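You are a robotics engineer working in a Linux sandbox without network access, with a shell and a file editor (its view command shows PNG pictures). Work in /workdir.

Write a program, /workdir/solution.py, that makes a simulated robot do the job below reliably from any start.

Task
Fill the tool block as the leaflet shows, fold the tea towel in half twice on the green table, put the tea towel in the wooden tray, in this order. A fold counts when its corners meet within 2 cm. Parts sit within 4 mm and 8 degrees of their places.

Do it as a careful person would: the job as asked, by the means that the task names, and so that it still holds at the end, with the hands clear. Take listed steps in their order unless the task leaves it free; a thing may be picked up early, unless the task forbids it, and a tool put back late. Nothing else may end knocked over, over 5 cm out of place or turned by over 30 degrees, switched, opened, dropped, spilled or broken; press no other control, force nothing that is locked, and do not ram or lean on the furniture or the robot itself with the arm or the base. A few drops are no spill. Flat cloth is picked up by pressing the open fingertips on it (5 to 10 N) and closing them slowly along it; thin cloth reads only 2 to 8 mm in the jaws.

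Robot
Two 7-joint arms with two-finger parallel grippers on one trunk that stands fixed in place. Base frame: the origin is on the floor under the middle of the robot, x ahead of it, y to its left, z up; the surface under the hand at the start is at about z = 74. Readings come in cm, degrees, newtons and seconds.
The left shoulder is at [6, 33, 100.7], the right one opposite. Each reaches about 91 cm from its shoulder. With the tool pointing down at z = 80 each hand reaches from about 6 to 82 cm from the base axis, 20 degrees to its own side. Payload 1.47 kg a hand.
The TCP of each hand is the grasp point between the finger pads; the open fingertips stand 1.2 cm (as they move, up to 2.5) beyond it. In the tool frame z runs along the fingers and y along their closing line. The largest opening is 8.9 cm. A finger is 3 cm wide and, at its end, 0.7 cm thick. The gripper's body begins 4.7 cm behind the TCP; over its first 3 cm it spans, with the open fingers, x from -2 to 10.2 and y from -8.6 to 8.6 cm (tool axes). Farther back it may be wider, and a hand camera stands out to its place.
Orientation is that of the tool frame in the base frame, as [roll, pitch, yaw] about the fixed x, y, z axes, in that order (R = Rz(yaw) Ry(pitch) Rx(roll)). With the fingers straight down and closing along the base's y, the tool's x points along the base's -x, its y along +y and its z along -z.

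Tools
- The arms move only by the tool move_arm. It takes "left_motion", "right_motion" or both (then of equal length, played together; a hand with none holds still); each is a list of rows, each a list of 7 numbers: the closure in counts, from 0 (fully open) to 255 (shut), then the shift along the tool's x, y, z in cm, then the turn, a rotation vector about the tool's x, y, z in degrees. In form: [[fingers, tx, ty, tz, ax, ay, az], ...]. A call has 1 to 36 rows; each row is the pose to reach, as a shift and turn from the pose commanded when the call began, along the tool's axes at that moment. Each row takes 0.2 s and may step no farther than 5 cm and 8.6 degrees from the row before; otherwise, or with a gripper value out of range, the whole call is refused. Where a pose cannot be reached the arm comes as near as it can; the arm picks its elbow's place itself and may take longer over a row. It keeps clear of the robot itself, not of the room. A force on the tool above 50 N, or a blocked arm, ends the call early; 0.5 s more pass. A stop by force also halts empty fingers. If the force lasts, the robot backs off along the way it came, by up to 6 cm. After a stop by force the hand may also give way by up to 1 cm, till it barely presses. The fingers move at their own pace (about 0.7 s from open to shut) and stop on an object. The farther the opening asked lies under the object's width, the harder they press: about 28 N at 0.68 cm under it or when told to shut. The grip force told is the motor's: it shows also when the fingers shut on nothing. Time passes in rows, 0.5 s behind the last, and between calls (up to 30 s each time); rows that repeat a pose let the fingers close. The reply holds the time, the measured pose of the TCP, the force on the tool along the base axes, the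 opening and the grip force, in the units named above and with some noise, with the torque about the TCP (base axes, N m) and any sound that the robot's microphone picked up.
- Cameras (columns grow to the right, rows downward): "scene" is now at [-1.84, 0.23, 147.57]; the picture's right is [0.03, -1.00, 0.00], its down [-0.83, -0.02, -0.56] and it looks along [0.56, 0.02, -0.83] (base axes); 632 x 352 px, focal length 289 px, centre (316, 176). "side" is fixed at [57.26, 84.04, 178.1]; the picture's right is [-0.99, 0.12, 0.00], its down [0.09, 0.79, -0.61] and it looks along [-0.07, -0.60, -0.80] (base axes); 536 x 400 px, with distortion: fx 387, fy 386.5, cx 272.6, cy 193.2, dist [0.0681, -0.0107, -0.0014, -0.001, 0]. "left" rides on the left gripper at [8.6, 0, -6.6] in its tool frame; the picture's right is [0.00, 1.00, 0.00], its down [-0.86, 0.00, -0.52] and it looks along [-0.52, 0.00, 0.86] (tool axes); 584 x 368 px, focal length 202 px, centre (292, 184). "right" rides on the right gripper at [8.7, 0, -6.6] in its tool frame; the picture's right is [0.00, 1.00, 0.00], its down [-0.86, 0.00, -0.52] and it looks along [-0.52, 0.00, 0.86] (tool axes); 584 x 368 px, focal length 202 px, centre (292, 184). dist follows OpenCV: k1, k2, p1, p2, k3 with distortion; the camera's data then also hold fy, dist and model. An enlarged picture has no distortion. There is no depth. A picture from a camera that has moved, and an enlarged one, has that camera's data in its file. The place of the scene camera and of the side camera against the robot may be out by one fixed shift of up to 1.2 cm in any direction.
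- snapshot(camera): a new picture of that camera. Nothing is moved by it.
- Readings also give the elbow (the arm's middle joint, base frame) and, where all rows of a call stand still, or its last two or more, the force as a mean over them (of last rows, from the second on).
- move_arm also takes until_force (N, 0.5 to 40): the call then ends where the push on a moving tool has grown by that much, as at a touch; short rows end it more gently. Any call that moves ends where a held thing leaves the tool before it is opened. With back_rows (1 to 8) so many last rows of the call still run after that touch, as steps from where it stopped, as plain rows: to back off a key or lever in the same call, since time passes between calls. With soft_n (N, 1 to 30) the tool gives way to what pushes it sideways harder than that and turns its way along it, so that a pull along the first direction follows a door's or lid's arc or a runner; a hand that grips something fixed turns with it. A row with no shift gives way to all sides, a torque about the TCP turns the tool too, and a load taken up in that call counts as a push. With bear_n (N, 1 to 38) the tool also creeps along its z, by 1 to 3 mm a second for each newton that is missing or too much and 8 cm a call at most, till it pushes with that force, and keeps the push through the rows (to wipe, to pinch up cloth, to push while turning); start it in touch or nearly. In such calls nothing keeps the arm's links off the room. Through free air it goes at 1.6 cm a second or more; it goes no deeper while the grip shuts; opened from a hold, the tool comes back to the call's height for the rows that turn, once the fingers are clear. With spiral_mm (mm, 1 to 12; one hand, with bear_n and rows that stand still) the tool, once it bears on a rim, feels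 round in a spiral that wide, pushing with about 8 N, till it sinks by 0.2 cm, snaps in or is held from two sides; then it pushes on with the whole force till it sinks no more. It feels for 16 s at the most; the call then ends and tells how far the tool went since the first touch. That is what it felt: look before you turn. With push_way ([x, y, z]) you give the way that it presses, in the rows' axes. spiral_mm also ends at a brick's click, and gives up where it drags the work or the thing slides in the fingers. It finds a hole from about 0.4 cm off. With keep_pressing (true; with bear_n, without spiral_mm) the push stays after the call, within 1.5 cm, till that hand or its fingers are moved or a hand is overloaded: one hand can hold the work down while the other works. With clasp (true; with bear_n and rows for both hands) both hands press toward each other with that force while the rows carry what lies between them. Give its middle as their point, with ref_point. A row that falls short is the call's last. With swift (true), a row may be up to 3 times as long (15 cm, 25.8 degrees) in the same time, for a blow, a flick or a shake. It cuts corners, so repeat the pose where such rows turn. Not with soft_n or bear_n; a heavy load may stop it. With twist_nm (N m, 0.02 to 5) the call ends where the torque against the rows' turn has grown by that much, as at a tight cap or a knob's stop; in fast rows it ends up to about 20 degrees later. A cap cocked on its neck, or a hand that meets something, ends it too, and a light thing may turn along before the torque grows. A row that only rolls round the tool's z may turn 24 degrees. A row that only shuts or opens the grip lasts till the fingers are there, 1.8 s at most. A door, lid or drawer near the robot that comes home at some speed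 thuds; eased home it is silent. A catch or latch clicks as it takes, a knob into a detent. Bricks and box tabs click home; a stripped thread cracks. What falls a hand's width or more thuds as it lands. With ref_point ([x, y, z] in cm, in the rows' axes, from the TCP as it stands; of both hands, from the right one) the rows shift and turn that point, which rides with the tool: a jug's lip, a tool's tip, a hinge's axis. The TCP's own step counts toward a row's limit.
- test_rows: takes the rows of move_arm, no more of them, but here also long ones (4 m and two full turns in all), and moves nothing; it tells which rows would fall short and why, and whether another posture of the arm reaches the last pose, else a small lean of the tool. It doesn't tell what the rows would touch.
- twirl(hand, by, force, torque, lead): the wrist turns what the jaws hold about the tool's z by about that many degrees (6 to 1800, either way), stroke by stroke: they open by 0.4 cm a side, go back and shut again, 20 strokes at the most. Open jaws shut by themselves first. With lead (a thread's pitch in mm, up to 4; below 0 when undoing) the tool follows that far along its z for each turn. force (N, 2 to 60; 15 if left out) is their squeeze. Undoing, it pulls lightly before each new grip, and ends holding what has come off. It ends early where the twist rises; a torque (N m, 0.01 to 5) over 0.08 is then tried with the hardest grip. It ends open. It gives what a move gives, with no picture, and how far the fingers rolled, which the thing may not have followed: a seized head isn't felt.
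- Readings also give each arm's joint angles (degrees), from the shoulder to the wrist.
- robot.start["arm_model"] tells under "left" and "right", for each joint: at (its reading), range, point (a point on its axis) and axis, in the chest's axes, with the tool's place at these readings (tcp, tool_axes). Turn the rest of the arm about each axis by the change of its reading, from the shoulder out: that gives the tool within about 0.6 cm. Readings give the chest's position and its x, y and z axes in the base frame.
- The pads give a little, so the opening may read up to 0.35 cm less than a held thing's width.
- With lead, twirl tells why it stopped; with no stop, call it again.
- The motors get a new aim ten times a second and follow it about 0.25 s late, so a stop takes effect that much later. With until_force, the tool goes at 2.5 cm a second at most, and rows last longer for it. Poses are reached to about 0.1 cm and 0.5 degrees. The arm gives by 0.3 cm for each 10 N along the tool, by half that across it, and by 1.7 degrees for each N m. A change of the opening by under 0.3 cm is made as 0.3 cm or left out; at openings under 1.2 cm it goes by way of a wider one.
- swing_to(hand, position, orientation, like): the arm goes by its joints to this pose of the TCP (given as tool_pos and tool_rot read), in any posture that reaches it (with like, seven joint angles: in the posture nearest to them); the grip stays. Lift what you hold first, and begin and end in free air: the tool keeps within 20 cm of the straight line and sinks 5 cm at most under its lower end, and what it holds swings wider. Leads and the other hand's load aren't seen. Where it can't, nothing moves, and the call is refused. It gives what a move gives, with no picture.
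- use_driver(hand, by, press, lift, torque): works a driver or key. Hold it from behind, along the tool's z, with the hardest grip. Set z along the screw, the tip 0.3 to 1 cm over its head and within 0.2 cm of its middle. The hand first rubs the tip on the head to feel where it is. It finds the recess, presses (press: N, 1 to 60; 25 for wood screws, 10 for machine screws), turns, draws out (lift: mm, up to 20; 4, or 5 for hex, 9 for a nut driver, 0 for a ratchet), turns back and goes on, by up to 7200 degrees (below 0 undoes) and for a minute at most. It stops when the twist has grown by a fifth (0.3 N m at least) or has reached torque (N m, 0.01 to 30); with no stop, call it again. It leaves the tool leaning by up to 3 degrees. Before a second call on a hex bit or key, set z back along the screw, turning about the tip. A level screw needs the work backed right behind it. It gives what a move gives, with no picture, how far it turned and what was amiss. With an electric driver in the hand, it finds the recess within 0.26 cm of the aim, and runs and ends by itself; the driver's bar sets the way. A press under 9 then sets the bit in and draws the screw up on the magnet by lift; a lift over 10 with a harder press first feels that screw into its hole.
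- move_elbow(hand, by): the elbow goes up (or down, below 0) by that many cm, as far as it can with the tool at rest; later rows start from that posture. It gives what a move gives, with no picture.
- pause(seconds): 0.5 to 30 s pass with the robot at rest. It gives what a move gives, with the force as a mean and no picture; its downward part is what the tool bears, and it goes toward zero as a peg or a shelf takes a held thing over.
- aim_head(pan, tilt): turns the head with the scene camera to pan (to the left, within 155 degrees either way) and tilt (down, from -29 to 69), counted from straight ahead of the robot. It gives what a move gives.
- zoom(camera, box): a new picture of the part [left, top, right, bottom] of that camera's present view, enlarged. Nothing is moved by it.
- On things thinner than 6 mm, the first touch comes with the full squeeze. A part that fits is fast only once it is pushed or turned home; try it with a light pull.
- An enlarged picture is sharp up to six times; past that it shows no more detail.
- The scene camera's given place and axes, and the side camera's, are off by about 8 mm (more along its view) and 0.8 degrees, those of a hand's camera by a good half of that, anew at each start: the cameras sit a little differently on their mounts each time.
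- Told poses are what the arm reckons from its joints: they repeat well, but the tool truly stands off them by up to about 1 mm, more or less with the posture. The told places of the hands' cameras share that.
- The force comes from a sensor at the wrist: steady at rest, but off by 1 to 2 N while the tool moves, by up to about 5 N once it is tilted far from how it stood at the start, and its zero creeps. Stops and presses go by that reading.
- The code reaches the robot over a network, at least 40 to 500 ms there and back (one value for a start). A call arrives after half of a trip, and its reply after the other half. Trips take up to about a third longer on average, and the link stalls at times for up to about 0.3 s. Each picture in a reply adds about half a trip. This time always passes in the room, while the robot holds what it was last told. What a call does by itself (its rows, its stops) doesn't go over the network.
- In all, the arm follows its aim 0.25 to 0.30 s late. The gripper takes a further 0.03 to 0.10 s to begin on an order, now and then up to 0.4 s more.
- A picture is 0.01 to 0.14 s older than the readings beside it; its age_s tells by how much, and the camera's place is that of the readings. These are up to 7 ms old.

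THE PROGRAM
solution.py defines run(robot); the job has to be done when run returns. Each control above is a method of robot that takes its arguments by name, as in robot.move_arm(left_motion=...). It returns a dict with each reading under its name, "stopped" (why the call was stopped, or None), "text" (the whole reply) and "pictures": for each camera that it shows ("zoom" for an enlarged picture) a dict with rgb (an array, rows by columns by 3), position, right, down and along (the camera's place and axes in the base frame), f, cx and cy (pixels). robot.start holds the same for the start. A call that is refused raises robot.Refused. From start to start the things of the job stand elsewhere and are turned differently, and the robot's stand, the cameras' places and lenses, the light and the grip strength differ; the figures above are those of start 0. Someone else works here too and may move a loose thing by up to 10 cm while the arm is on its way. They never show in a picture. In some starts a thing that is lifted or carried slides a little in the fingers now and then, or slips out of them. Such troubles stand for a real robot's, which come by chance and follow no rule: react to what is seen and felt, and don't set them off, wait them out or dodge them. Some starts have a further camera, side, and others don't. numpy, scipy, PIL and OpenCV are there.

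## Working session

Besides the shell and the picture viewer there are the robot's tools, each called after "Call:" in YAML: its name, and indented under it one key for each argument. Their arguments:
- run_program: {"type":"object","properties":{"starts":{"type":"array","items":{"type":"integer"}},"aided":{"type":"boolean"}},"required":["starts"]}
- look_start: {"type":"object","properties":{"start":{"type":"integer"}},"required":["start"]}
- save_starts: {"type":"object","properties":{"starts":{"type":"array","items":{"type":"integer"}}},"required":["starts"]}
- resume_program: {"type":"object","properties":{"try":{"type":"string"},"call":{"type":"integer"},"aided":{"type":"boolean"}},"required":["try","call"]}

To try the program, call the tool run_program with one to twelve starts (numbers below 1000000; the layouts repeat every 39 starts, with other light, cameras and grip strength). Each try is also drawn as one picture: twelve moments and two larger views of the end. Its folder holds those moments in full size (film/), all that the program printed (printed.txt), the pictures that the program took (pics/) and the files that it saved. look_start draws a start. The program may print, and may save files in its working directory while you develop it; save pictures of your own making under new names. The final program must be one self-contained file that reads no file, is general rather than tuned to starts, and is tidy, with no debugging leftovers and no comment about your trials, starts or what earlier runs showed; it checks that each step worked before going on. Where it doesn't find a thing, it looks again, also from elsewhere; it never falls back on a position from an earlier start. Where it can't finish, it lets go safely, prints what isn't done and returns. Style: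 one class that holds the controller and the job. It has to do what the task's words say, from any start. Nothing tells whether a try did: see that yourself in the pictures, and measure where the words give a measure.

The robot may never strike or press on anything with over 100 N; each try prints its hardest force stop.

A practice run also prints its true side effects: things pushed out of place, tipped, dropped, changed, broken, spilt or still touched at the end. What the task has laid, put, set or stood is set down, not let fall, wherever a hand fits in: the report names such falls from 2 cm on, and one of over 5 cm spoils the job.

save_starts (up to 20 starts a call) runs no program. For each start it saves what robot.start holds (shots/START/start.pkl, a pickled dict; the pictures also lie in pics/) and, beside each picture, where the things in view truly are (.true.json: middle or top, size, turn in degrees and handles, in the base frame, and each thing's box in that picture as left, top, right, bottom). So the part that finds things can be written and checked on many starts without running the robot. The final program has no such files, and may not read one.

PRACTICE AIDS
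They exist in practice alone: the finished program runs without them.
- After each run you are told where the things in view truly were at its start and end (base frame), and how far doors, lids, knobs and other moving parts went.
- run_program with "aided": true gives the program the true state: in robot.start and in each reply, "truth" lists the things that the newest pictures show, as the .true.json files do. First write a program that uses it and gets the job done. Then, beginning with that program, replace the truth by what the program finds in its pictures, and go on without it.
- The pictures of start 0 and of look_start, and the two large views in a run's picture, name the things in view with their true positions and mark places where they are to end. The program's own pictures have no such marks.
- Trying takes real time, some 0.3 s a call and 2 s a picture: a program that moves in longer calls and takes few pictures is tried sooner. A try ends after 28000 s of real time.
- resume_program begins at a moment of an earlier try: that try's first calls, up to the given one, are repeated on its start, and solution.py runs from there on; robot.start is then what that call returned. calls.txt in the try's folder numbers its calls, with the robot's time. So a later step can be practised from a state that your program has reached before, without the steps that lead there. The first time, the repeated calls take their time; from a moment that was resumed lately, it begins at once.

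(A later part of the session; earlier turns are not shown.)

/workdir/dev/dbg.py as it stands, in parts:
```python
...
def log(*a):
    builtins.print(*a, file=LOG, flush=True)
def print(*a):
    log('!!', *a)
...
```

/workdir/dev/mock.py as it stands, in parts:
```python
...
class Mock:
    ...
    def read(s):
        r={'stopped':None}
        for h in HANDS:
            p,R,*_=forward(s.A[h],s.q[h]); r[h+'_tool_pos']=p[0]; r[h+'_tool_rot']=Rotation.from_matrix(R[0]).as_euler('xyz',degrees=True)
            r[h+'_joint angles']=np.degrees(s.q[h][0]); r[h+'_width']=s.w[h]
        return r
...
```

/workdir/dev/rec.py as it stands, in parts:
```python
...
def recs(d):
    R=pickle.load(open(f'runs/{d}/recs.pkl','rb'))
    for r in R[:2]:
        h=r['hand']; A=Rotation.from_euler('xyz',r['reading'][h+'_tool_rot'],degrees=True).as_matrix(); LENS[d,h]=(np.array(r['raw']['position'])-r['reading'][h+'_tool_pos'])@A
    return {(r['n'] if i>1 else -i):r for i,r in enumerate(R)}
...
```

View /workdir/runs/075_start27334/film.png

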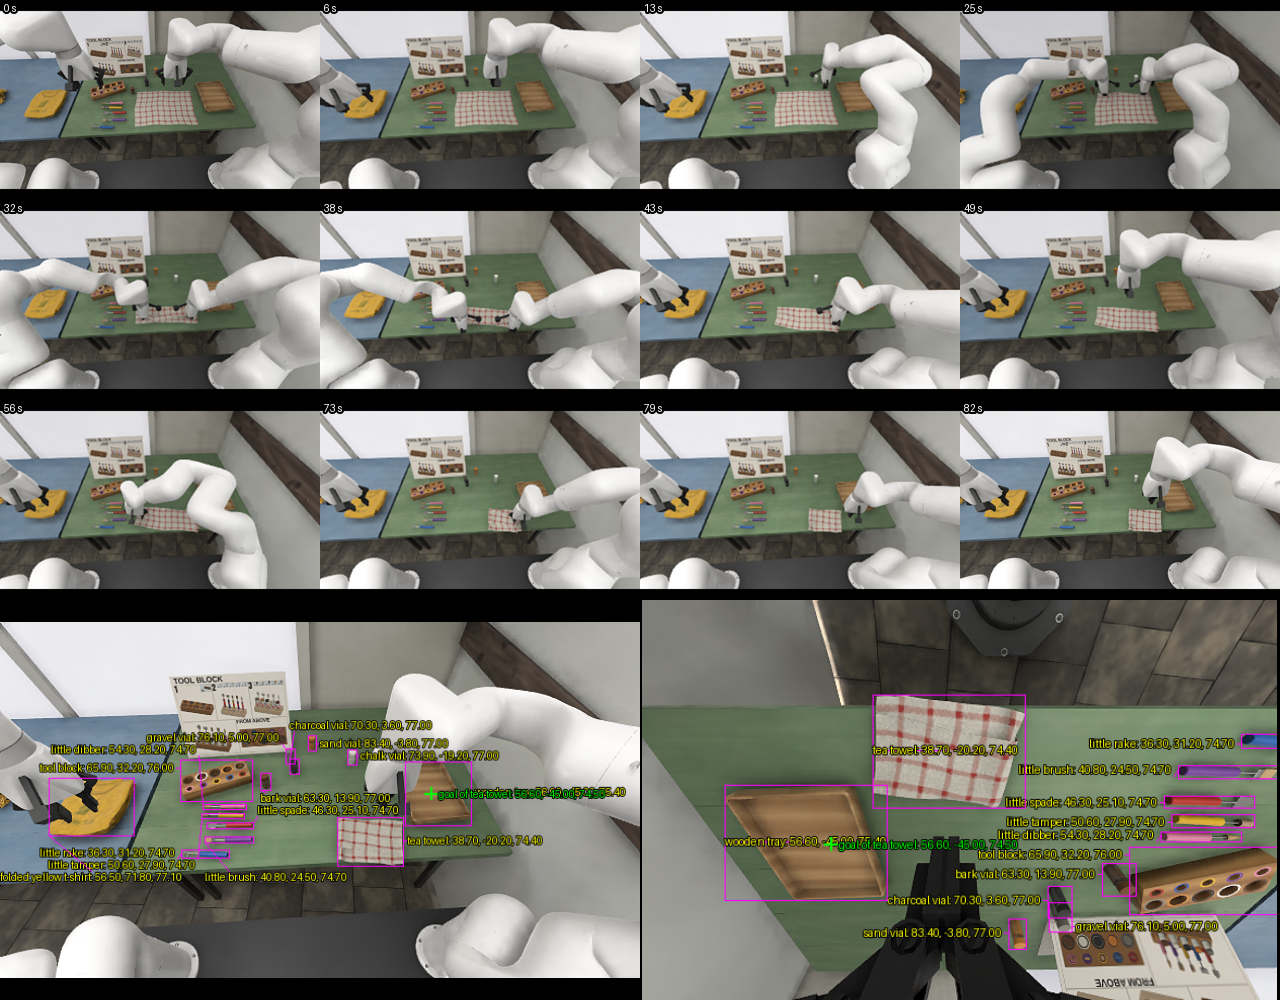

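```bash
cd /workdir && cat dev/exp_t3.py; cat dev/exp_t2.py; sed -n 150,265p src/d_arm.py; sed -n 40,97p src/a_head.py
```

```text
class Dev(Dev):
    tag = None
    def state(s, tag):
        t = s.tc(); p, R = s.pose('right'); tip = p + R[:, 2] * fingertip(s.width('right'))
        F = np.array([s.away, -s.inw, Z]).T
        log(f"   ST {tag:6} w {s.width('right'):.2f} tip {((tip - s.t0) @ F).round(1)} f {np.round(s.reading['right_ft_force'], 1)}", *[((q - s.t0) @ F).round(1) for q in t])
    def send(s, paths, **o):
        r = super().send(paths, **o)
        if s.tag: s.state(s.tag)
        return r
    def fold_across(s, c):
        s.inw = unit(c[0] - c[3]); s.away = np.cross(Z, s.inw); s.t0 = s.tc()[0] * (1, 1, 0) + TABLE * Z
        super().fold_across(c); s.tag = None
    def draw(s, ways, step=1.5):
        if len(ways) == 1 and len(ways['right']) == 6: s.tag = 'draw'
        super().draw(ways, step)
    def glide(s, ways, step, **o):
        if s.tag and step == 0.7:
            s.tag = 'stroke'; w = ways['right']
            for pose in (w[0], w[1], between(w[1], w[2], 1, 1, 2)[0], w[2]): r = super().glide({'right': [pose]}, step)
            s.tag = 'lift'
            return r
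        return super().glide(ways, step, **o)
    def lay_in_tray(s, c): raise KeyboardInterrupt
_M = MAIN
def MAIN(s):
    try: _M(s)
    except KeyboardInterrupt: pass
def MAIN(s):
    for h in HANDS: s.calibrate(h)
    for h in HANDS: s.note_furniture(s.picture(h, s.robot.start['pictures'][h]), h)
    t = s.robot.T; tb = t['green table_top']['top']; B = t['tool block']; W = t['wooden tray_top']
    s.remember('near edge', tb[0] - 39, .1); s.remember('right edge', tb[1] - 59, .1); s.remember('block', np.array([*B['centre'][:2], B['yaw'], 0]), 1)
    if 'tray' not in s.seen: s.remember('tray', np.array([*W['top'][:2], W['yaw'] + 90]), 100)
    if 'towel' not in s.seen: s.remember('towel', np.array([*t['tea towel']['centre'][:2], 90]), 100)
    s.put_towel_away()
    """The hand's pose that takes a part: a standing one by its upper half, a lying one from the table up."""
    kind, axes = KIND[colour], hand_axes(yaw, lean)
    width = grip_width(colour, axis @ axes)
    tip = foot + axis * (width / 2 if width == kind.length else kind.grip)
    if axis[2] < 0.7:
        tip[2] = TABLE + kind.gap + 1.6 * abs(np.sin(np.radians(lean)))
    return tip_pose(tip, axes, width)


def hover_pose(colour, grasp):
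    """The pose above a grasp from which the part is looked at, high enough to show a vial's cap from above."""
    kind = KIND[colour]
    return shifted(grasp, (kind.hover + (kind is VIAL) * np.clip(8 * grasp[1][2, 2] + 7.5, 0, 2.5)) * Z)


def grasp_angles(colour, axis, outward):
    """The (yaw, lean) pairs that can take a part, likeliest first; outward is its heading from the shoulder."""
    if axis[2] > 0.7:
        pairs = product((0, -20, 20, -40, 40, -65, 65, -90, 90, -135, 135, 180), (0, 15, 30, 40, 48))
        return [(outward + aside, lean) for aside, lean in sorted(pairs, key=lambda p: abs(p[0]) + 1.5 * p[1])]
    pairs = [(0, -47), (0, -52), (0, -42), (0, -35), (0, 0), (0, -20), (180, 0)]
    if KIND[colour] is VIAL:
        pairs += [(0, 25), (0, 45), (180, 25), (180, 45), *product((90, -90), (0, 25, 45))]
    return [(heading(axis) + aside, lean) for aside, lean in pairs]


def tip_pose(tip, axes, opening=0.0):
    """The hand's pose that has the middle between its fingertips at this place."""
    return tip - axes[:, 2] * fingertip(opening), axes


def pinch_pose(edge, opening):
    """The hand's pose at an edge of the cloth, with its inner fingertip on the layers and the outer on the table."""
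    gap = max(opening, 1.2)
    tilt = np.clip(np.arcsin(edge.step / (gap + 0.7)), 0, 0.26)
    tip = edge.spot - edge.inward * gap / 2 + Z * (gap / 2 + 0.7) * np.sin(tilt)
    return tip_pose(tip, turn(np.cross(edge.inward, Z), np.degrees(tilt)) @ edge.axes, gap)


def cloth_edge(side, point, inward, folds):
    """An edge for the arm of this side to pinch: the inner fingertip's spot, the hand's axes and its opening."""
    bite, step = PINCHES[folds].bite, PINCHES[folds].step
    return Record(spot=point + bite * inward, inward=inward, axes=hand_axes(heading(inward) - 90 * side),
                  bite=bite, step=step, opening=bite + 1.5)


def fold_way(start, end, height, drop, axes):
    """The arch on which pinched cloth is laid over from start to end, both on the table."""
    arch = ((0.05, 3), (0.25, 0.75 * height), (0.5, height), (0.72, 0.8 * height), (0.92, drop + 2), (1, drop))
    return [tip_pose(start + (end - start) * share + up * Z, axes) for share, up in arch]


def stroke_way(pose, inward, reach, drop, tilt):
    """The way on which the open fingers stroke a turned-up edge flat, the leading one raised by a tilt."""
    start = pose[0] + pose[1][:, 2] * fingertip(RELEASE) - drop * Z
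    raised, axes = start + Z * (RELEASE / 2 + 0.7) * np.sin(np.radians(tilt)), turn(np.cross(inward, Z), tilt) @ pose[1]
    return [tip_pose(start + 0.5 * inward, pose[1], RELEASE),
            *(tip_pose(raised + way * inward, axes, RELEASE) for way in (2.5, reach))]


def folded_pose(corners, spine):
    """The twice folded towel's pose, with its x toward the second fold (which faces about spine), and its length."""
    along = max((corners[1] + corners[2] - corners[0] - corners[3]) / 2,
                (corners[2] + corners[3] - corners[0] - corners[1]) / 2, key=norm)
    return np.r_[corners.mean(axis=0)[:2], spine + wrap(heading(along) - spine, 180)], norm(along)


def tray_way(edge, corners, tray):
    """The way on which the folded towel is drawn by its second fold over the rim and into the tray."""
    onward = turn(Z, tray[2]) @ -X
    spin = turn(Z, heading(onward) - heading(-edge.inward))
    end = place(tray, (0, 0, 0)) + spin @ (edge.spot - corners.mean(axis=0)) + 0.2 * onward
    return [tip_pose(edge.spot + (end - edge.spot) * share + up * Z, spin @ edge.axes) for share, up in CROSSING]


def free_routes(start, goal, width, bodies, load=None):
    """Ways between two poses, low and short ones first.

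    They keep the hand well clear of the bodies, except on its way straight up and straight down.
    """
    def room(*poses):
        return hand_clearance(poses, width, bodies, load)

    leaving, arriving = (min(0.3, room(pose) - 0.15) for pose in (start, goal))
    if norm(start[0] - goal[0]) < 2.5 and room(start, goal) > min(leaving, arriving):
        yield [goal]
    lowest, inward = min(start[0][2], goal[0][2]), unit((35 - start[0][0], -start[0][1], 0))
    choices = product((0, 2, 4, 6.5, 9, 12, 16, 20, 25), ((0, 0), (7, 0), (15, 0), (0, 6)))
    for rise, (back, away) in sorted(choices, key=lambda c: c[0] + 0.8 * c[1][0] + 3 * c[1][1]):
        first, last = (shifted(pose, max(lowest + rise - pose[0][2], 0) * Z) for pose in (start, goal))
        first = shifted(first, away * inward)
        middle = shifted(between(first, last, 1, 1, 2)[0], -back * X)
        if room(first, middle, last) > 1.2 and room(start, first) > leaving and room(last, goal) > arriving:
            yield [first, middle, last, goal]


def split_route(route, distance):
    """A route from its first pose on, in two parts; the second begins so far from its end."""
    for k in range(1, len(route)):
        for pose in between(route[k - 1], route[k], 1, 180):
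            if norm(pose[0] - route[-1][0]) < distance:
                return [*route[1:k], pose], route[k:]
    return route[1:], []


def viewpoints():
    """The round of viewpoints without end, each time a little different."""
    chance = np.random.default_rng(0)
    yield from VIEWPOINTS
    for hand, *view in cycle(VIEWPOINTS):
        yield hand, *(view + chance.uniform(-1, 1, 4) * (6, 8, 4, 30))


def perch(pose):
    """A place in free air near the robot, from which the arm can change its posture."""
    return np.clip(pose[0], (36, -36, TABLE + 30), (50, 42, TABLE + 30)), pose[1]
              grip=3.4, gap=0.45, slide=1.9, hover=5.5, release=0.55)
KIND = {**dict.fromkeys(TOOLS, TOOL), **dict.fromkeys(VIALS, VIAL)}
BLOCK_SIZE = np.array([24.0, 9.2, 4.0])
HOLES = {colour: np.array([4.7 * (i % 5 - 2), kind.row, BLOCK_SIZE[2]])
         for i, (colour, kind) in enumerate(KIND.items())}
LEAFLET_SIZE = np.array([19.3, 42.0, 26.5])
TRAY_SIZE = np.array([26.0, 20.0, 2.8])
TRAY_FLOOR = 0.5
TRAY_WALL = 0.8
TRAY_GRIP = np.array([0, 9.6, 1.7])
TOWEL_SIZE = np.array([40.3, 28.1])
FOLDED_SIZES = np.array([TOWEL_SIZE, (40.3, 14.4), (20.3, 14.6)])

# Cloth is pinched by an edge. The inner fingertip pins it, so far in (bite), while the outer one
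# comes along the table and turns the edge up. For each number of folds: the bite, and how high
# the inner fingertip then stands on the layers.
PINCHES = (Record(bite=4.0, step=0.0), Record(bite=4.0, step=0.21), Record(bite=3.0, step=0.42))
PINCH_PRESS = 7
INSET = 6.0
RELEASE = 4.2
BERTH = 28.5

# Strokes that lay the turned-up edge flat again, best first: their reach and the hand's tilt.
STROKES = ((7, 0), (7, 15), (7, 30), (6.3, 30), (5.5, 30), (4, 30))

# The way over the tray's rim: shares of its length, and heights above the table.
CROSSING = ((0.03, 3), (0.12, 5.5), (0.65, 5.5), (0.9, 4.2), (1, 2.5))

# Places from which a hand looks over the table: x, y, height above the table and yaw.
VIEWPOINTS = (("left", 42, 32, 28, 10), ("right", 38, -28, 32, -5), ("left", 56, 8, 26, -5),
              ("right", 56, -18, 26, 0), ("left", 36, 4, 34, -10), ("left", 56, 46, 26, 25),
              ("right", 54, -36, 26, -30), ("right", 66, -8, 24, 5), ("left", 40, 20, 24, 90),
              ("right", 42, -8, 24, -90), ("left", 44, 40, 24, 170), ("right", 44, -20, 24, -170))

# Colours, with the table's green as the white balance: hue (None for greys) and its tolerance,
# range of saturation, range of log brightness against the table nearby.
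COLOURS = {
    "green": (-131, 30, (0.13, 0.6), (-1.2, 0.6)),
    "red": (-5, 15, (0.44, 3.0), (-1.8, 0.7)),
    "blue": (126, 22, (0.28, 3.0), (-1.8, 0.8)),
    "yellow": (-79, 9, (0.50, 3.0), (-1.0, 0.9)),
    "purple": (62, 19, (0.28, 3.0), (-1.8, 0.8)),
    "pink": (25, 15, (0.22, 0.9), (-0.9, 1.0)),
    "orange": (-61, 10, (0.50, 1.8), (-0.6, 0.8)),
    "brown": (-36, 18, (0.16, 0.9), (-1.4, 0.15)),
    "grey": (None, 0, (-1, 0.11), (-0.24, 0.5)),
    "white": (None, 0, (-1, 0.11), (0.5, 2.0)),
    "black": (None, 0, (-1, 0.16), (-4.0, -0.24)),
    "colourless": (None, 0, (-1, 0.22), (-4.0, 2.0)),
    "wood": (-55, 14, (0.24, 0.9), (-1.3, 0.7)),
    "paper": (None, 0, (-1, 0.15), (0.0, 2.0)),
    "stripe": (-6, 26, (0.08, 1.0), (-0.6, 1.0)),
}
NEUTRAL = np.array([0.19, 0.22], np.float32)

# Views from above share one grid over everything within reach: rows along x, columns along y.
CELL = 0.25
GRID = np.stack(np.meshgrid(np.arange(15, 115, CELL), np.arange(-85, 75, CELL), indexing="ij"), axis=-1)
```

```bash
cd /workdir && cat dev/dbg.py; cat dev/rec.py; cat runs/075_start27328/log.txt | grep -v ST | cut -c1-220; cat runs/075_start27334/calls.txt | cut -c1-200 | head -40
```

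```text
# ---- development wrapper: logs to log.txt, compares with the truth in aided runs
import time, traceback, pickle, builtins
np.set_printoptions(precision=2, suppress=True, linewidth=220)
LOG = open('log.txt', 'w')
def log(*a):
    builtins.print(*a, file=LOG, flush=True)
def print(*a):
    log('!!', *a)
LEN = dict(red=15.2, blue=14.2, yellow=14.2, purple=14.8, pink=15.0)
TNAME = {c: ('little ' + n if c in TOOLS else n) for c, n in NAMES.items()}
class Spy:
    def __init__(s, robot):
        s.r, s.start, s.Refused, s.n, s.T, s.t, s.npic, s.recs = robot, robot.start, robot.Refused, 0, {}, 0, 0, []
        s.take(robot.start)
    def take(s, r):
        for t in r.get('truth') or []:
            k = t['name'] + ('_top' if 'top' in t else '')
            o = s.T.get(k)
            if o and 'centre' in t and 'shirt' not in k and 'towel' not in k and norm(np.subtract(t['centre'], o['centre'])) > 1.5 and k not in s.busy:
                log(f'   [{s.n}] truth moved', k, o['centre'], '->', t['centre'], t.get('yaw'), t.get('tilt'))
            s.T[k] = t
    busy = ()
    def __getattr__(s, name):
        def call(**kw):
            s.n += 1
            r = getattr(s.r, name)(**kw)
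            s.t = r.get('time_s', s.t); s.take(r)
            if r.get('pictures'): s.npic += 1
            if r.get('stopped') and 'as much as was asked' not in r['stopped']: log(f'   [{s.n}] stopped:', r['stopped'][:160])
            i = r['text'].lower().find('sound')
            if i >= 0: log(f'   [{s.n}]', r['text'][i:i + 100].replace('\n', ' '))
            return r
        return call
class Dev(Job):
    def say(s, *a): log(f'[{s.robot.n} p{s.robot.npic} t{s.robot.t:.0f}]', *a)
    def tr(s, colour): return s.robot.T.get(TNAME[colour])
    def err(s, colour, foot, axis):
        t = s.tr(colour)
        if not t: return ''
        return f"err {foot + axis * LEN.get(colour, 6) / 2 - t['centre']} yaw {t['yaw']} tilt {t['tilt']}"
    inhand = {}
    def send(s, paths, **o):
        r = super().send(paths, **o)
        if 'spiral_mm' in o: s.say(' SPIRAL', s.reading['text'][:200].replace('\n', ' '))
        elif 'push_way' in o: s.say(' PUSH', s.pose('left')[0] - paths['left'][0][0])
        for h, L in s.load.items():
            t = L and s.tr(L.colour)
            if t:
                p, R = s.pose(h); c = (t['centre'] - p) @ R; o = s.inhand.get(h)
                if o and o[0] is L and norm(c - o[1]) > 0.25:
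                    s.say(' SLID', L.colour, 'hand', c - o[1], 'base', R @ (c - o[1]), 'tilt', t['tilt'], f'exp {np.degrees(np.arccos((R @ L.axis)[2])):.0f}', 'w', s.width(h), 'h', f'{p[2] - TABLE:.0f}')
                    o = None
                if not o or o[0] is not L: s.inhand[h] = (L, c)
        return r
    def picture(s, hand, raw=None):
        raw = raw or s.robot.snapshot(camera=hand)['pictures'][hand]
        s.robot.recs.append(dict(n=s.robot.n, hand=hand, raw={**raw, 'rgb': cv2.imencode('.png', raw['rgb'])[1]}, reading={k: v for k, v in s.reading.items() if k not in ('pictures', 'text', 'truth', 'arm_model')},
                                 truth=dict(s.robot.T), mount=s.mount[hand], load=pickle.dumps(s.load), seen=pickle.dumps(s.seen), seated=set(s.seated)))
        return super().picture(hand, raw)
    def look_round(s):
        super().look_round()
        s.say('mounts', s.mount['left'], s.mount['right'], 'missing', s.missing())
        for c in KIND:
            if c in s.seen and s.tr(c) and norm((s.where(c)[0] + s.where(c)[1] * LEN.get(c, 6) / 2 - s.tr(c)['centre'])) > 0.6: s.say('survey', c, s.err(c, *s.where(c)))
    def pick(s, plan):
        s.robot.busy = ()
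        s.say('pick', plan.colour, plan.hand, 'aside' * plan.aside, f'yaw {plan.yaw:.0f} lean {plan.lean} open {plan.opening:.1f}')
        super().pick(plan)
    def note_parts(s, pic, expected=None, **k):
        m = s.missing(); r = super().note_parts(pic, expected, **k)
        if r: s.robot.busy = (TNAME[expected],); s.say(' hover', s.err(expected, *s.where(expected)))
        for c in (m - s.missing()) & KIND.keys():
            if s.failures[c]: s.say(' refound', c, *(['in hole'] if c in s.seated else [*s.where(c), s.err(c, *s.where(c))]))
        return r
    def measure_load(s, pic, hand):
        L = s.load[hand]; f = L.foot
        super().measure_load(pic, hand)
        p, R = s.pose(hand)
        s.say(' load', L.foot - f, s.err(L.colour, p + R @ L.foot, R @ L.axis))
    def note_block(s, pic, hand):
        r = super().note_block(pic, hand); t = s.robot.T.get('tool block')
        if s.load[hand] and (not r or not t or norm((s.where('block')[:2] - t['centre'][:2])) > 0.12): s.say(' block', r, s.where('block') - [*t['centre'][:2], t['yaw'], 0] if t else s.where('block'))
        return r
    def let_go(s, hand, opening):
        L = s.load[hand]; p, R = s.pose(hand)
        if L: s.say(' let go at', p + R @ L.foot - (s.seat(L.colour) if not L.aside else 0))
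        super().let_go(hand, opening)
    def insert(s, hand, way):
        c = s.load[hand].colour; super().insert(hand, way); t = s.robot.T.get('tool block')
        if c in s.seated: s.say(' seated', s.err(c, s.seat(c), Z), f"dyaw {wrap(s.tr(c)['yaw'] - t['yaw'], 180):.0f}" if t and c in TOOLS else '')
    def look_from(s, *a):
        if s.seated or s.failures: s.say(' look', a[0], np.array(a[1:]).round(), s.missing())
        return super().look_from(*a)
    def swing(s, hand, pose, posture):
        super().swing(hand, pose, posture); s.say(' swing', hand, np.degrees(s.joints(hand)[0] - posture).round())
    def tc(s): return np.array(s.robot.T['tea towel']['own_corners']) if 'tea towel' in s.robot.T else None
    def look_at_towel(s):
        c = super().look_at_towel(); t = s.tc(); n = folds_of(c, 9)
        msg = f'towel folds {n} sides {np.linalg.norm(c - np.roll(c, -1, axis=0), axis=1).round(1)}'
        if t is not None:
            if n == 0: msg += f' err {(c - t)[:, :2].ravel().round(1)}'
            elif n == 1: msg += f' err {(c - t)[[0, 3], :2].ravel().round(1)} miss {t[1] - t[0]} {t[2] - t[3]}'
            W = s.robot.T['wooden tray_top']
            if n == 2:
                d = t[0] - s.robot.T['tea towel']['centre']; F = turn(Z, heading(d) + 126)
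                msg += f' miss {(t[1] - t[0]) @ F} {(t[2] - t[0]) @ F} {(t[3] - t[0]) @ F} MAX {max(norm(a - b) for a in t for b in t):.2f}'
            if n == 2: msg += f" top {s.robot.T['tea towel'].get('top_z', 0) - TABLE:.1f} tray err {wrap(s.where('tray') - [*W['top'][:2], W['yaw'] + 90], 180).round(1)} off {((s.robot.T['tea towel']['centre'] - np.array(W['top'])) @ turn(Z, W['yaw'] + 90))[:2].round(1)}"
        s.say(msg); return c
    def pinch(s, edges, *a):
        try: super().pinch(edges, *a)
        finally: s.say(' pinch', [], [s.width(h) for h in edges])
    def draw(s, ways, step=1.5):
        t = s.tc(); super().draw(ways, step)
        if t is not None and len(ways) == 2 and len(ways['right']) == 1: s.say(' drawn', (s.tc() - t)[[0, 3], :2].ravel(), f"{s.pose('right')[0][0] - s.p0:.1f}")
    def move_tray(s, c): s.robot.busy = ('wooden tray',); s.say(' tray', c.round(1)); super().move_tray(c)
    def draw_aside(s, c, f): s.say(' aside', f, round(s.lack_of_room(c, f), 1)); super().draw_aside(c, f)
    def fold_lengthwise(s, c): s.p0 = c[1][0] - 4.6; super().fold_lengthwise(c)
def run(robot):
    job = Dev(Spy(robot)); t0 = time.time()
    try:
        MAIN(job)
    except Exception:
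        log(traceback.format_exc())
    job.say('END', f'real {time.time() - t0:.0f}', 'cpu', round(time.process_time()))
    pickle.dump(job.robot.recs, open('recs.pkl', 'wb'))
def MAIN(job): job.run()
import sys,pickle
sys.path.insert(0,'/workdir/dev'); from build import source
exec(source())
np.set_printoptions(precision=2,suppress=True,linewidth=200)
LEN = dict(red=15.2, blue=14.2, yellow=14.2, purple=14.8, pink=15.0)
TNAME = {c: ('little ' + n if c in TOOLS else n) for c, n in NAMES.items()}
LENS={}
def recs(d):
    R=pickle.load(open(f'runs/{d}/recs.pkl','rb'))
    for r in R[:2]:
        h=r['hand']; A=Rotation.from_euler('xyz',r['reading'][h+'_tool_rot'],degrees=True).as_matrix(); LENS[d,h]=(np.array(r['raw']['position'])-r['reading'][h+'_tool_pos'])@A
    return {(r['n'] if i>1 else -i):r for i,r in enumerate(R)}
def job(d,r):
    i=int(d.split('start')[1])%39
    j=Job(Record(Refused=KeyError,start=pickle.load(open(f'shots/{i}/start.pkl','rb')))); j.reading=r['reading']; j.lens={h:LENS[d,h] for h in HANDS}; j.mount[r['hand']]=r['mount']
    j.load=pickle.loads(r['load']); j.seen=pickle.loads(r['seen']); j.seated=r['seated']
    for k,v in r.get('extra',{}).items(): setattr(j,k,pickle.loads(v))
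    raw={**r['raw'],'rgb':cv2.imdecode(r['raw']['rgb'],1)}; pic=j.picture(r['hand'],raw); pic.raw=raw['rgb']
    return j,pic
def true_part(r,c):
    t=r['truth'][TNAME[c]]
    if t['tilt']>45:
        u=turn(Z,t['yaw']-90)@X; return t['centre']-u*LEN.get(c,6)/2+Z*.05*(c in TOOLS),u
    return t['centre']-Z*LEN.get(c,6)/2,Z
def crop(pic,centre,half,k,marks=()):
    u,v=np.round(centre).astype(int); M=np.array([[k,0,k*(half-u)],[0,k,k*(half-v)]],float)
    im=cv2.warpAffine(pic.raw,M,(2*half*k,2*half*k),flags=cv2.INTER_CUBIC)
    for pts,col in marks:
        for p in project(pic,pts): cv2.circle(im,tuple(np.round((M@[*p,1])*16).astype(int)),16,col,-1,cv2.LINE_AA,4)
    return im
def show(ims,cols=3):
    h=max(i.shape[0] for i in ims); w=max(i.shape[1] for i in ims)
    ims=[cv2.copyMakeBorder(i,0,h-i.shape[0],0,w-i.shape[1],0) for i in ims]; ims+=[0*ims[0]]*(-len(ims)%cols)
    cv2.imwrite('view/a.png',np.vstack([np.hstack(ims[i:i+cols]) for i in range(0,len(ims),cols)])[...,::-1])
import glob,json
def loadpic(d,n):
    f=glob.glob(f'runs/{d}/pics/{int(n):03d}_*.png')[0]; j=json.load(open(f[:-3]+'json')); j['rgb']=cv2.imread(f)[...,::-1].copy()
    pic=develop(j,np.array(j['position']),np.zeros(6)); pic.raw=j['rgb']; return pic
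def handpose(pic):
    a=np.radians(31.2); own=np.array([[0,1,0],[-np.cos(a),0,-np.sin(a)],[-np.sin(a),0,np.cos(a)]]); R=pic.axes.T@own
    return pic.origin-R@(8.6,0,-6.6),R
[8 p3 t9] towel folds 0 sides [24.2 32.6 26.2 31.5] err [44.5 38.8 33.6 57.8 45.  46.8 53.  27.6]
!! Trying again: the towel lies askew.
[8 p3 t9]  look right [58. 15. 27.  0.] {'orange', 'pink', 'red', 'white', 'brown', 'leaflet', 'black', 'purple', 'grey', 'blue', 'yellow'}
[10 p4 t12]  look right [45. -5. 32.  0.] {'orange', 'pink', 'red', 'white', 'brown', 'leaflet', 'black', 'purple', 'grey', 'blue', 'yellow'}
[12 p5 t14]  look right [ 38. -15.  35.   0.] {'orange', 'pink', 'red', 'white', 'brown', 'leaflet', 'black', 'purple', 'grey', 'blue', 'yellow'}
[14 p6 t17] towel folds 0 sides [28.4 39.7 28.3 40. ] err [-0.2  0.4 -0.   0.2  0.  -0.1 -0.2  0. ]
[20 p7 t33]  pinch [] [0.24, 0.24]
[21 p7 t35]  drawn [ 3.7 -0.5  3.7 -0.5] 6.1
[26 p7 t50]  look right [35. -4. 27.  0.] {'orange', 'pink', 'red', 'white', 'brown', 'leaflet', 'black', 'purple', 'grey', 'blue', 'yellow'}
[29 p8 t56] towel folds 1 sides [14.3 41.1 15.5 39. ] err [-0.9  0.2 -3.2 -0.5] miss [-1.2  0.7  0.7] [-3.2 -0.7  0.5]
[34 p9 t67]  pinch [] [0.69]
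[41 p9 t83]  look right [ 33. -15.  27.   0.] {'orange', 'pink', 'red', 'white', 'brown', 'leaflet', 'black', 'purple', 'grey', 'blue', 'yellow'}
[44 p10 t87] towel folds 2 sides [17.  20.8 15.8 20. ] miss [-1.21  0.68  0.  ] [-0.29 -0.9   0.  ] [2.39 0.44 1.8 ] MAX 4.04 top 2.9 tray err [-0.2 -0.2  0.1] off [  0.3 -30.4]
[44 p10 t87] END real 193 cpu 6
1 0.1 s zoom
2 0.5 s zoom
3 4.9 s move_arm
4 6.4 s move_arm
5 8.1 s move_arm
6 8.2 s snapshot
7 13.3 s move_arm
8 17.4 s move_arm
9 17.5 s snapshot
10 19.3 s move_arm
11 21.3 s move_arm
12 25.4 s move_arm
13 26.7 s move_arm
14 31.9 s move_arm
15 34.7 s move_arm
16 37.8 s move_arm
17 39.3 s move_arm
18 43.0 s move_arm
19 44.3 s move_arm
20 48.8 s move_arm
21 48.9 s snapshot
22 51.9 s move_arm
23 52.0 s snapshot
24 53.8 s move_arm
25 55.9 s move_arm
26 59.8 s move_arm
27 67.4 s move_arm
28 70.1 s move_arm
29 71.3 s move_arm
30 72.8 s move_arm
31 74.5 s move_arm
32 76.1 s move_arm
33 77.6 s move_arm
34 78.9 s move_arm
35 81.4 s move_arm
36 81.5 s snapshot
```

```bash
cd /workdir && cat > /tmp/q.py <<'E'
import sys,pickle,numpy as np
np.set_printoptions(precision=1,suppress=True,linewidth=200)
for d in sys.argv[1:]:
    R=pickle.load(open(f'runs/{d}/recs.pkl','rb'))
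    print(d)
    for r in R[-12:]:
        t=r['truth'].get('tea towel')
        if t: print('  ',r['n'],np.array(t['own_corners']).ravel(), np.round(r['reading']['right_tool_pos'],1))
E
python /tmp/q.py 075_start27334 073_start27334 075_start27328 073_start27328
```

```text
075_start27334
   2 [ 34.8 -28.9  74.1  63.  -29.1  74.1  63.9  11.2  74.1  35.7  11.4  74.1] [ 44.9 -11.5 102.9]
   2 [ 34.8 -28.9  74.1  63.  -29.1  74.1  63.9  11.2  74.1  35.7  11.4  74.1] [ 44.9 -11.5 102.9]
   6 [ 34.8 -28.9  74.1  63.  -29.1  74.1  63.9  11.2  74.1  35.7  11.4  74.1] [ 45.9  -8.5 101. ]
   9 [ 34.8 -28.9  74.1  63.  -29.1  74.1  63.9  11.2  74.1  35.7  11.4  74.1] [ 61.8 -23.   84.1]
   21 [ 31.9 -28.4  74.1  29.6 -27.   74.5  36.8  11.8  75.   38.2  11.1  74.1] [ 40.5  -8.2 101. ]
   23 [ 31.9 -28.4  74.1  29.6 -27.   74.5  36.8  11.8  75.   38.2  11.1  74.1] [42.1  9.7 84.2]
   36 [ 32.  -28.2  74.1  29.8 -26.9  73.2  30.1 -29.6  73.5  32.1 -29.6  75.2] [ 35.  -19.1 101. ]
073_start27334
   328 [ 35.6 -28.9  74.1  36.  -28.6  74.9  37.5  11.1  74.5  38.   11.3  74.1] [ 40.4  -8.4 101. ]
   330 [ 35.6 -28.9  74.1  36.  -28.6  74.9  37.5  11.1  74.5  38.   11.3  74.1] [43.5  9.7 84.2]
   340 [ 35.6 -28.5  74.1  35.9 -28.2  74.2  34.6 -29.6  74.1  35.5 -30.2  75.1] [ 39.3 -18.9 101. ]
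   342 [ 35.6 -28.5  74.1  35.9 -28.2  74.2  34.6 -29.6  74.1  35.5 -30.2  75.1] [ 42.8 -20.9  83.6]
   352 [62.7 -8.  74.1 62.4 -8.3 74.2 63.6 -6.8 74.1 62.6 -6.5 75.3] [ 52.5 -16.8 101. ]
   354 [62.7 -8.  74.1 62.4 -8.3 74.2 63.6 -6.8 74.1 62.6 -6.5 75.3] [ 56.  -35.8  88.2]
   363 [62.7 -8.  74.1 62.4 -8.3 74.2 63.6 -6.8 74.1 62.6 -6.5 75.3] [ 53.2 -16.5 100.9]
   365 [62.7 -8.  74.1 62.4 -8.3 74.2 63.6 -6.8 74.1 62.6 -6.5 75.3] [ 57.7 -26.9  84.5]
   370 [ 63.8 -12.5  74.1  63.5 -12.9  74.2  64.8 -11.6  74.4  64.2 -12.   75.4] [ 57.4 -27.8  81.5]
   376 [ 63.7 -37.5  74.6  63.4 -37.7  74.8  64.6 -37.2  74.9  64.  -37.5  75.8] [ 52.3 -40.1 101. ]
   378 [ 63.7 -37.5  74.6  63.4 -37.7  74.8  64.6 -37.2  74.9  64.  -37.5  75.8] [ 47.1 -45.2  88.2]
   387 [ 65.8 -52.1  74.6  65.5 -51.8  74.8  66.2 -53.   74.9  65.8 -52.5  75.8] [ 52.9 -40.2 101. ]
075_start27328
   4 [ 25.5 -24.   74.1  53.6 -26.   74.1  57.2  13.9  74.1  29.2  16.2  74.1] [ 45.9  -5.8 103.7]
   4 [ 25.5 -24.   74.1  53.6 -26.   74.1  57.2  13.9  74.1  29.2  16.2  74.1] [ 45.9  -5.8 103.7]
   8 [ 25.5 -24.   74.1  53.6 -26.   74.1  57.2  13.9  74.1  29.2  16.2  74.1] [ 40.4  -4.8 101. ]
   10 [ 25.5 -24.   74.1  53.6 -26.   74.1  57.2  13.9  74.1  29.2  16.2  74.1] [ 52.6   9.1 105. ]
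   12 [ 25.5 -24.   74.1  53.6 -26.   74.1  57.2  13.9  74.1  29.2  16.2  74.1] [ 45.2  -4.7 106. ]
   14 [ 25.5 -24.   74.1  53.6 -26.   74.1  57.2  13.9  74.1  29.2  16.2  74.1] [ 38.1 -14.8 109. ]
   17 [ 25.5 -24.   74.1  53.6 -26.   74.1  57.2  13.9  74.1  29.2  16.2  74.1] [ 52.8 -19.8  84.1]
   29 [ 29.9 -24.4  74.2  28.7 -23.7  74.9  29.8  14.6  74.6  33.   15.3  74.1] [ 35.1  -4.4 101. ]
   31 [ 29.9 -24.4  74.2  28.7 -23.7  74.9  29.8  14.6  74.6  33.   15.3  74.1] [35.8 13.6 84.3]
   44 [ 29.8 -24.6  74.1  28.6 -23.9  74.1  29.5 -25.5  74.1  32.2 -24.2  75.9] [ 33. -15. 101.]
073_start27328
   250 [ 29.2 -24.7  74.1  29.3 -24.2  74.8  33.4  15.3  74.3  33.6  15.3  74.1] [ 35.2  -4.4 101. ]
   252 [ 29.2 -24.7  74.1  29.3 -24.2  74.8  33.4  15.3  74.3  33.6  15.3  74.1] [39.3 13.7 84.2]
   262 [ 29.2 -24.4  74.1  29.2 -24.   74.2  28.2 -25.3  74.2  28.8 -25.6  75.2] [ 33.4 -14.8 101. ]
   264 [ 29.2 -24.4  74.1  29.2 -24.   74.2  28.2 -25.3  74.2  28.8 -25.6  75.2] [ 36.5 -16.8  83.5]
   274 [53.1 -3.2 74.1 53.2 -3.7 74.2 53.9 -2.2 74.4 53.5 -2.2 75.2] [ 43.2 -12.3 101. ]
   276 [53.1 -3.2 74.1 53.2 -3.7 74.2 53.9 -2.2 74.4 53.5 -2.2 75.2] [ 44.2 -35.1  88.2]
   285 [53.1 -3.2 74.1 53.2 -3.7 74.2 53.9 -2.2 74.4 53.5 -2.2 75.2] [ 43.4 -12.  101.1]
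   287 [53.1 -3.2 74.1 53.2 -3.7 74.2 53.9 -2.2 74.4 53.5 -2.2 75.2] [ 48.2 -22.2  84.5]
   292 [54.2 -7.3 74.1 54.2 -7.8 74.3 55.1 -6.7 74.5 55.  -7.3 75.1] [ 47.7 -23.   81.5]
   298 [ 53.1 -31.   74.6  53.  -31.3  74.8  53.9 -30.7  74.9  53.8 -31.3  75.6] [ 41.8 -34.9 101.1]
   300 [ 53.1 -31.   74.6  53.  -31.3  74.8  53.9 -30.7  74.9  53.8 -31.3  75.6] [ 36.8 -39.7  88.1]
   309 [ 57.5 -46.6  74.6  57.2 -46.7  74.8  58.  -47.3  74.9  57.5 -47.4  75.6] [ 42.4 -34.8 100.9]
```

```bash
cd /workdir && ls runs/075_start27334/film runs/075_start27334/pics; python - <<'E'
import glob,re
# all fold-1 misses of the recent runs
for r in ['066','067','068','069','070','071','073','075']:
    out=[]
    for d in sorted(glob.glob(f'runs/{r}_*')):
        try: L=open(d+'/log.txt').read().split('\n')
        except: continue
        b=[l for l in L if 'folds 1' in l and 'miss' in l]
        if b:
            g=re.findall(r'\[([^\]p]*)\]',b[0]); out.append('%.1f/%.1f'%(float(g[2].split()[0]),float(g[3].split()[0])))
    print(r,*out)
E
```

```text
runs/075_start27334/film:
00_0s.png
01_6s.png
02_13s.png
03_25s.png
04_32s.png
05_38s.png
06_43s.png
07_49s.png
08_56s.png
09_73s.png
10_79s.png
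11_82s.png

runs/075_start27334/pics:
000_left.json
000_left.png
000_right.json
000_right.png
000_scene.json
000_scene.png
000_side.json
000_side.png
001_zoom.json
001_zoom.png
002_zoom.json
002_zoom.png
007_right.json
007_right.png
011_right.json
011_right.png
029_right.json
029_right.png
031_right.json
031_right.png
048_right.json
048_right.png
066 0.2/-0.5 0.3/-0.6 0.3/-0.2 0.4/-0.4 0.5/-0.9 0.1/0.1 0.4/-0.6 0.6/-0.7 -0.5/0.5 -1.4/-0.8 0.1/0.1 0.0/0.0
067 0.1/0.1
068
069
070
071 0.0/-0.6 0.0/-0.7 0.2/-0.7 0.3/-1.1 0.2/-0.6 0.2/-0.5 0.3/-1.1 0.0/-0.7 0.4/-0.7 0.1/-0.4 0.1/-0.3 0.3/-0.5
073 -0.1/-0.3 0.1/-0.6 0.2/-0.5 0.4/-0.7 0.1/-0.6 0.1/-0.7 0.1/-0.2 0.3/-0.7 0.2/-0.5 0.2/-0.7 0.4/-0.5
075 0.5/-0.4 0.0/-0.5 0.1/-0.5 -1.2/-3.2 0.2/-0.6 -2.3/-1.4
```

```bash
cd /workdir && ls runs/075_start27328/film; python - <<'E'
import cv2,numpy as np
a=[cv2.imread('runs/075_start27334/film/'+f) for f in ['04_32s.png','05_38s.png','06_43s.png']]
print(a[0].shape)
h,w=a[0].shape[:2]
c=[cv2.resize(i[int(h*.35):int(h*.85),int(w*.25):int(w*.8)],None,fx=2,fy=2,interpolation=cv2.INTER_CUBIC) for i in a]
b=cv2.imread('runs/075_start27334/pics/029_right.png'); b=cv2.resize(b,(c[0].shape[1],c[0].shape[0]))
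cv2.imwrite('view/a.png',np.vstack([np.hstack(c[:2]),np.hstack([c[2],b])]))
E
```

```text
00_0s.png
01_6s.png
02_17s.png
03_25s.png
04_33s.png
05_40s.png
06_52s.png
07_59s.png
08_67s.png
09_74s.png
10_87s.png
11_87s.png
(400, 640, 3)
```

View /workdir/view/a.png

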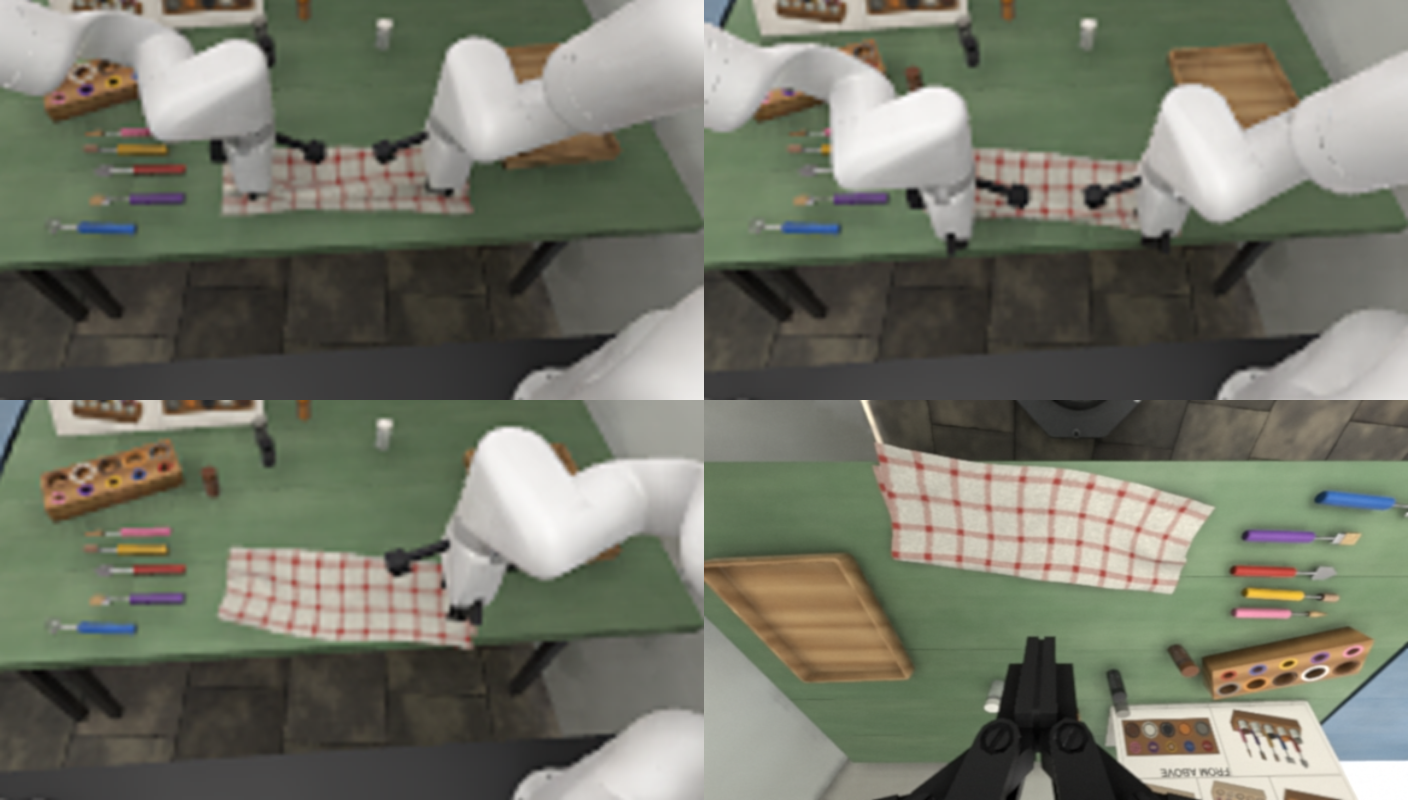

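```bash
cd /workdir && sed -n 314,329p runs/073_start27334/calls.txt; grep -n "t[0-9]*\] *\(towel\| pinch\| drawn\)" runs/073_start27334/log.txt | cut -c1-200; diff <(sed -n '/the towel$/,$p' /tmp/src_c13a/e_job.py) <(sed -n '/the towel$/,$p' src/e_job.py); grep -n "def glide" -B2 -A28 src/e_job.py; grep -n "def send" -A32 src/e_job.py; ls dev
```

```text
314 694.1 s swing_to
315 696.7 s move_arm
316 696.8 s snapshot
317 698.6 s move_arm
318 700.7 s move_arm
319 704.5 s move_arm
320 705.8 s move_arm
321 711.0 s move_arm
322 713.7 s move_arm
323 716.8 s move_arm
324 718.2 s move_arm
325 721.9 s move_arm
326 723.2 s move_arm
327 727.7 s move_arm
328 727.8 s snapshot
329 730.9 s move_arm
127:[311 p73 t682] towel folds 0 sides [28.3 39.5 28.  39.8] err [-0.1  0.2 -0.1  0.3  0.2 -0.5  0.4 -0.3]
129:[319 p74 t704]  pinch [] [0.25, 0.25]
130:[320 p74 t706]  drawn [0.8 0.2 1.1 0.2] 3.0
132:[328 p75 t728] towel folds 1 sides [14.1 41.3 14.7 39.8] err [ 0.   0.2 -0.4 -0.2] miss [0.4 0.3 0.8] [-0.5 -0.2  0.4]
133:[333 p76 t739]  pinch [] [0.68]
135:[340 p77 t756] towel folds 2 sides [14.2 22.1 14.3 20.9] miss [0.28 0.32 0.1 ] [-0.91 -1.18  0.  ] [ 0.04 -1.7   1.  ] MAX 2.23 top 2.5 tray err [-0.1 -0.4 -0.7] off [ 12.6 -25.5]
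138:[352 p79 t784] towel folds 2 sides [15.6 20.7 14.  22.1] miss [0.31 0.28 0.1 ] [-0.96 -1.15  0.  ] [ 0.02 -1.5   1.2 ] MAX 2.12 top 2.5 tray err [-0.1 -0.4 -0.7] off [ -1.6 -27.8]
141:[363 p81 t804] towel folds 2 sides [15.3 20.6 14.  22.2] miss [0.31 0.28 0.1 ] [-0.96 -1.15  0.  ] [ 0.02 -1.5   1.2 ] MAX 2.12 top 2.5 tray err [-0.2 -0.3  0.4] off [-28.2  -1.1]
142:[368 p82 t825]  pinch [] [0.68]
144:[376 p84 t839] towel folds 2 sides [14.6 19.8 14.  21.1] miss [0.29 0.22 0.2 ] [-0.88 -0.36  0.3 ] [-0.3  -0.02  1.2 ] MAX 1.30 top 3.0 tray err [-0.2 -0.1  0.4] off [ 0.8 -0.4]
147:[387 p86 t859] towel folds 2 sides [19.3 13.9 21.3 14. ] miss [0.3 0.3 0.2] [-0.9  -0.39  0.3 ] [-0.4  0.   1.2] MAX 1.39 top 3.0 tray err [-0.   0.   0.6] off [ 0.9 -0.3]
78-        return None
79-
80:    def glide(self, ways, step, **options):
81-        """Takes the hands through their poses together without a halt; gives the reason if it was stopped."""
82-        paths = {hand: [self.pose(hand)] for hand in ways}
83-        for poses in zip(*ways.values()):
84-            count = max(len(between(paths[hand][-1], pose, step, 6.5)) for hand, pose in zip(ways, poses))
85-            for hand, pose in zip(ways, poses):
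86-                paths[hand] += between(paths[hand][-1], pose, step, 6.5, count)
87-        for first in range(1, max(map(len, paths.values())), 35):
88-            rows = {hand: path[first:first + 35] for hand, path in paths.items()}
89-            if self.send({hand: path + path[-1:] for hand, path in rows.items()}, **options):
90-                return self.reading["stopped"]
91-        return None
92-
93-    def go(self, hand, poses, step=4.0, **options):
94-        """A move that has to get there."""
95-        stopped = self.move(hand, poses, step, **options)
96-        position, axes = self.pose(hand)
97-        if stopped or norm(position - poses[-1][0]) > 0.7 or norm(turn_between(axes, poses[-1][1])) > 0.05:
98-            if not options:
99-                self.hindered.add(hand)
100-            raise RuntimeError(f"the {hand} hand didn't get through ({stopped or 'it fell short'})")
101-
102-    def set_opening(self, hand, opening):
103-        if abs(opening - self.opening[hand]) > 0.01:
104-            self.opening[hand] = opening
105-            self.send({hand: [self.pose(hand)]})
106-
107-    def obstacles(self, hand, without=()):
108-        """What this hand has to keep clear of."""
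43:    def send(self, paths, **options):
44-        """One call of move_arm, with a row for each pose of the hands' paths."""
45-        motions = {}
46-        for hand, path in paths.items():
47-            position, axes = self.pose(hand)
48-            openings = np.broadcast_to(self.opening[hand], len(path))
49-            motions[f"{hand}_motion"] = [
50-                [round(255 * (1 - min(opening / FULL_OPENING, 1))), *((p - position) @ axes).tolist(),
51-                 *np.degrees(turn_between(axes, r) @ axes).tolist()] for (p, r), opening in zip(path, openings)]
52-            self.opening[hand] = float(openings[-1])
53-        self.reading = self.robot.move_arm(**motions, **options)
54-        self.check_loads()
55-        return self.reading["stopped"]
56-
57-    def check_loads(self):
58-        """Notices by the opening when a load is gone, or has slid so far that it hangs by its cap or stem."""
59-        for hand, load in self.load.items():
60-            if load and self.width(hand) < 0.25:
61-                self.load[hand] = None
62-                self.lose(load.colour, self.pose(hand)[0])
63-                raise RuntimeError(f"the {NAMES[load.colour]} slipped out of the fingers")
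64-            if load and not load.hangs and self.width(hand) < load.gripped - 0.17:
65-                load.foot, load.hangs = load.foot - KIND[load.colour].slide * load.axis, True
66-                raise RuntimeError(f"the {NAMES[load.colour]} has slid far in the fingers")
67-
68-    def move(self, hand, poses, step=4.0, **options):
69-        """Goes through the poses in straight lines; gives the reason if it was stopped."""
70-        path = [self.pose(hand)]
71-        for pose in poses:
72-            if norm(pose[0] - path[-1][0]) > 0.02 or norm(turn_between(path[-1][1], pose[1])) > 0.002:
73-                path += between(path[-1], pose, step, 6.5) + [pose]
74-        for first in range(1, len(path), 22):
75-            rows = path[first:first + 22]
base.py
build.py
bundle.pkl
bundle.py
cands.py
cands2.py
caps.py
col.py
dbg.py
dbgv.py
ed.py
evalfind.py
evali.py
evals.py
evalv.py
exp_b.py
exp_c.py
exp_drop.py
exp_f.py
exp_g.py
exp_h.py
exp_k.py
exp_l.py
exp_lie.py
exp_p.py
exp_p4.py
exp_p5.py
exp_pinch.py
exp_s.py
exp_t2.py
exp_t3.py
exp_tool.py
exp_towel.py
exp_x.py
exp_y.py
f1.py
f2.py
fing.py
fing2.py
kin.py
l.sh
last.sh
lay.py
layouts.py
lg.sh
mkset.py
mock.py
mock2.py
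mock3.py
mont.py
rec.py
res.sh
resume.py
sheet.py
shift.py
stats.py
t1.py
t2.py
t3.py
t4.py
t5.py
t6.py
truth.pkl
tset.py
tsum.py
tt.sh
ttest.py
tw.sh
unused.py
v.sh
v1.py
v2.py
v3.py
v4.py
v5.py
vset.py
vtest.py
x.sh
x_lim.py
```

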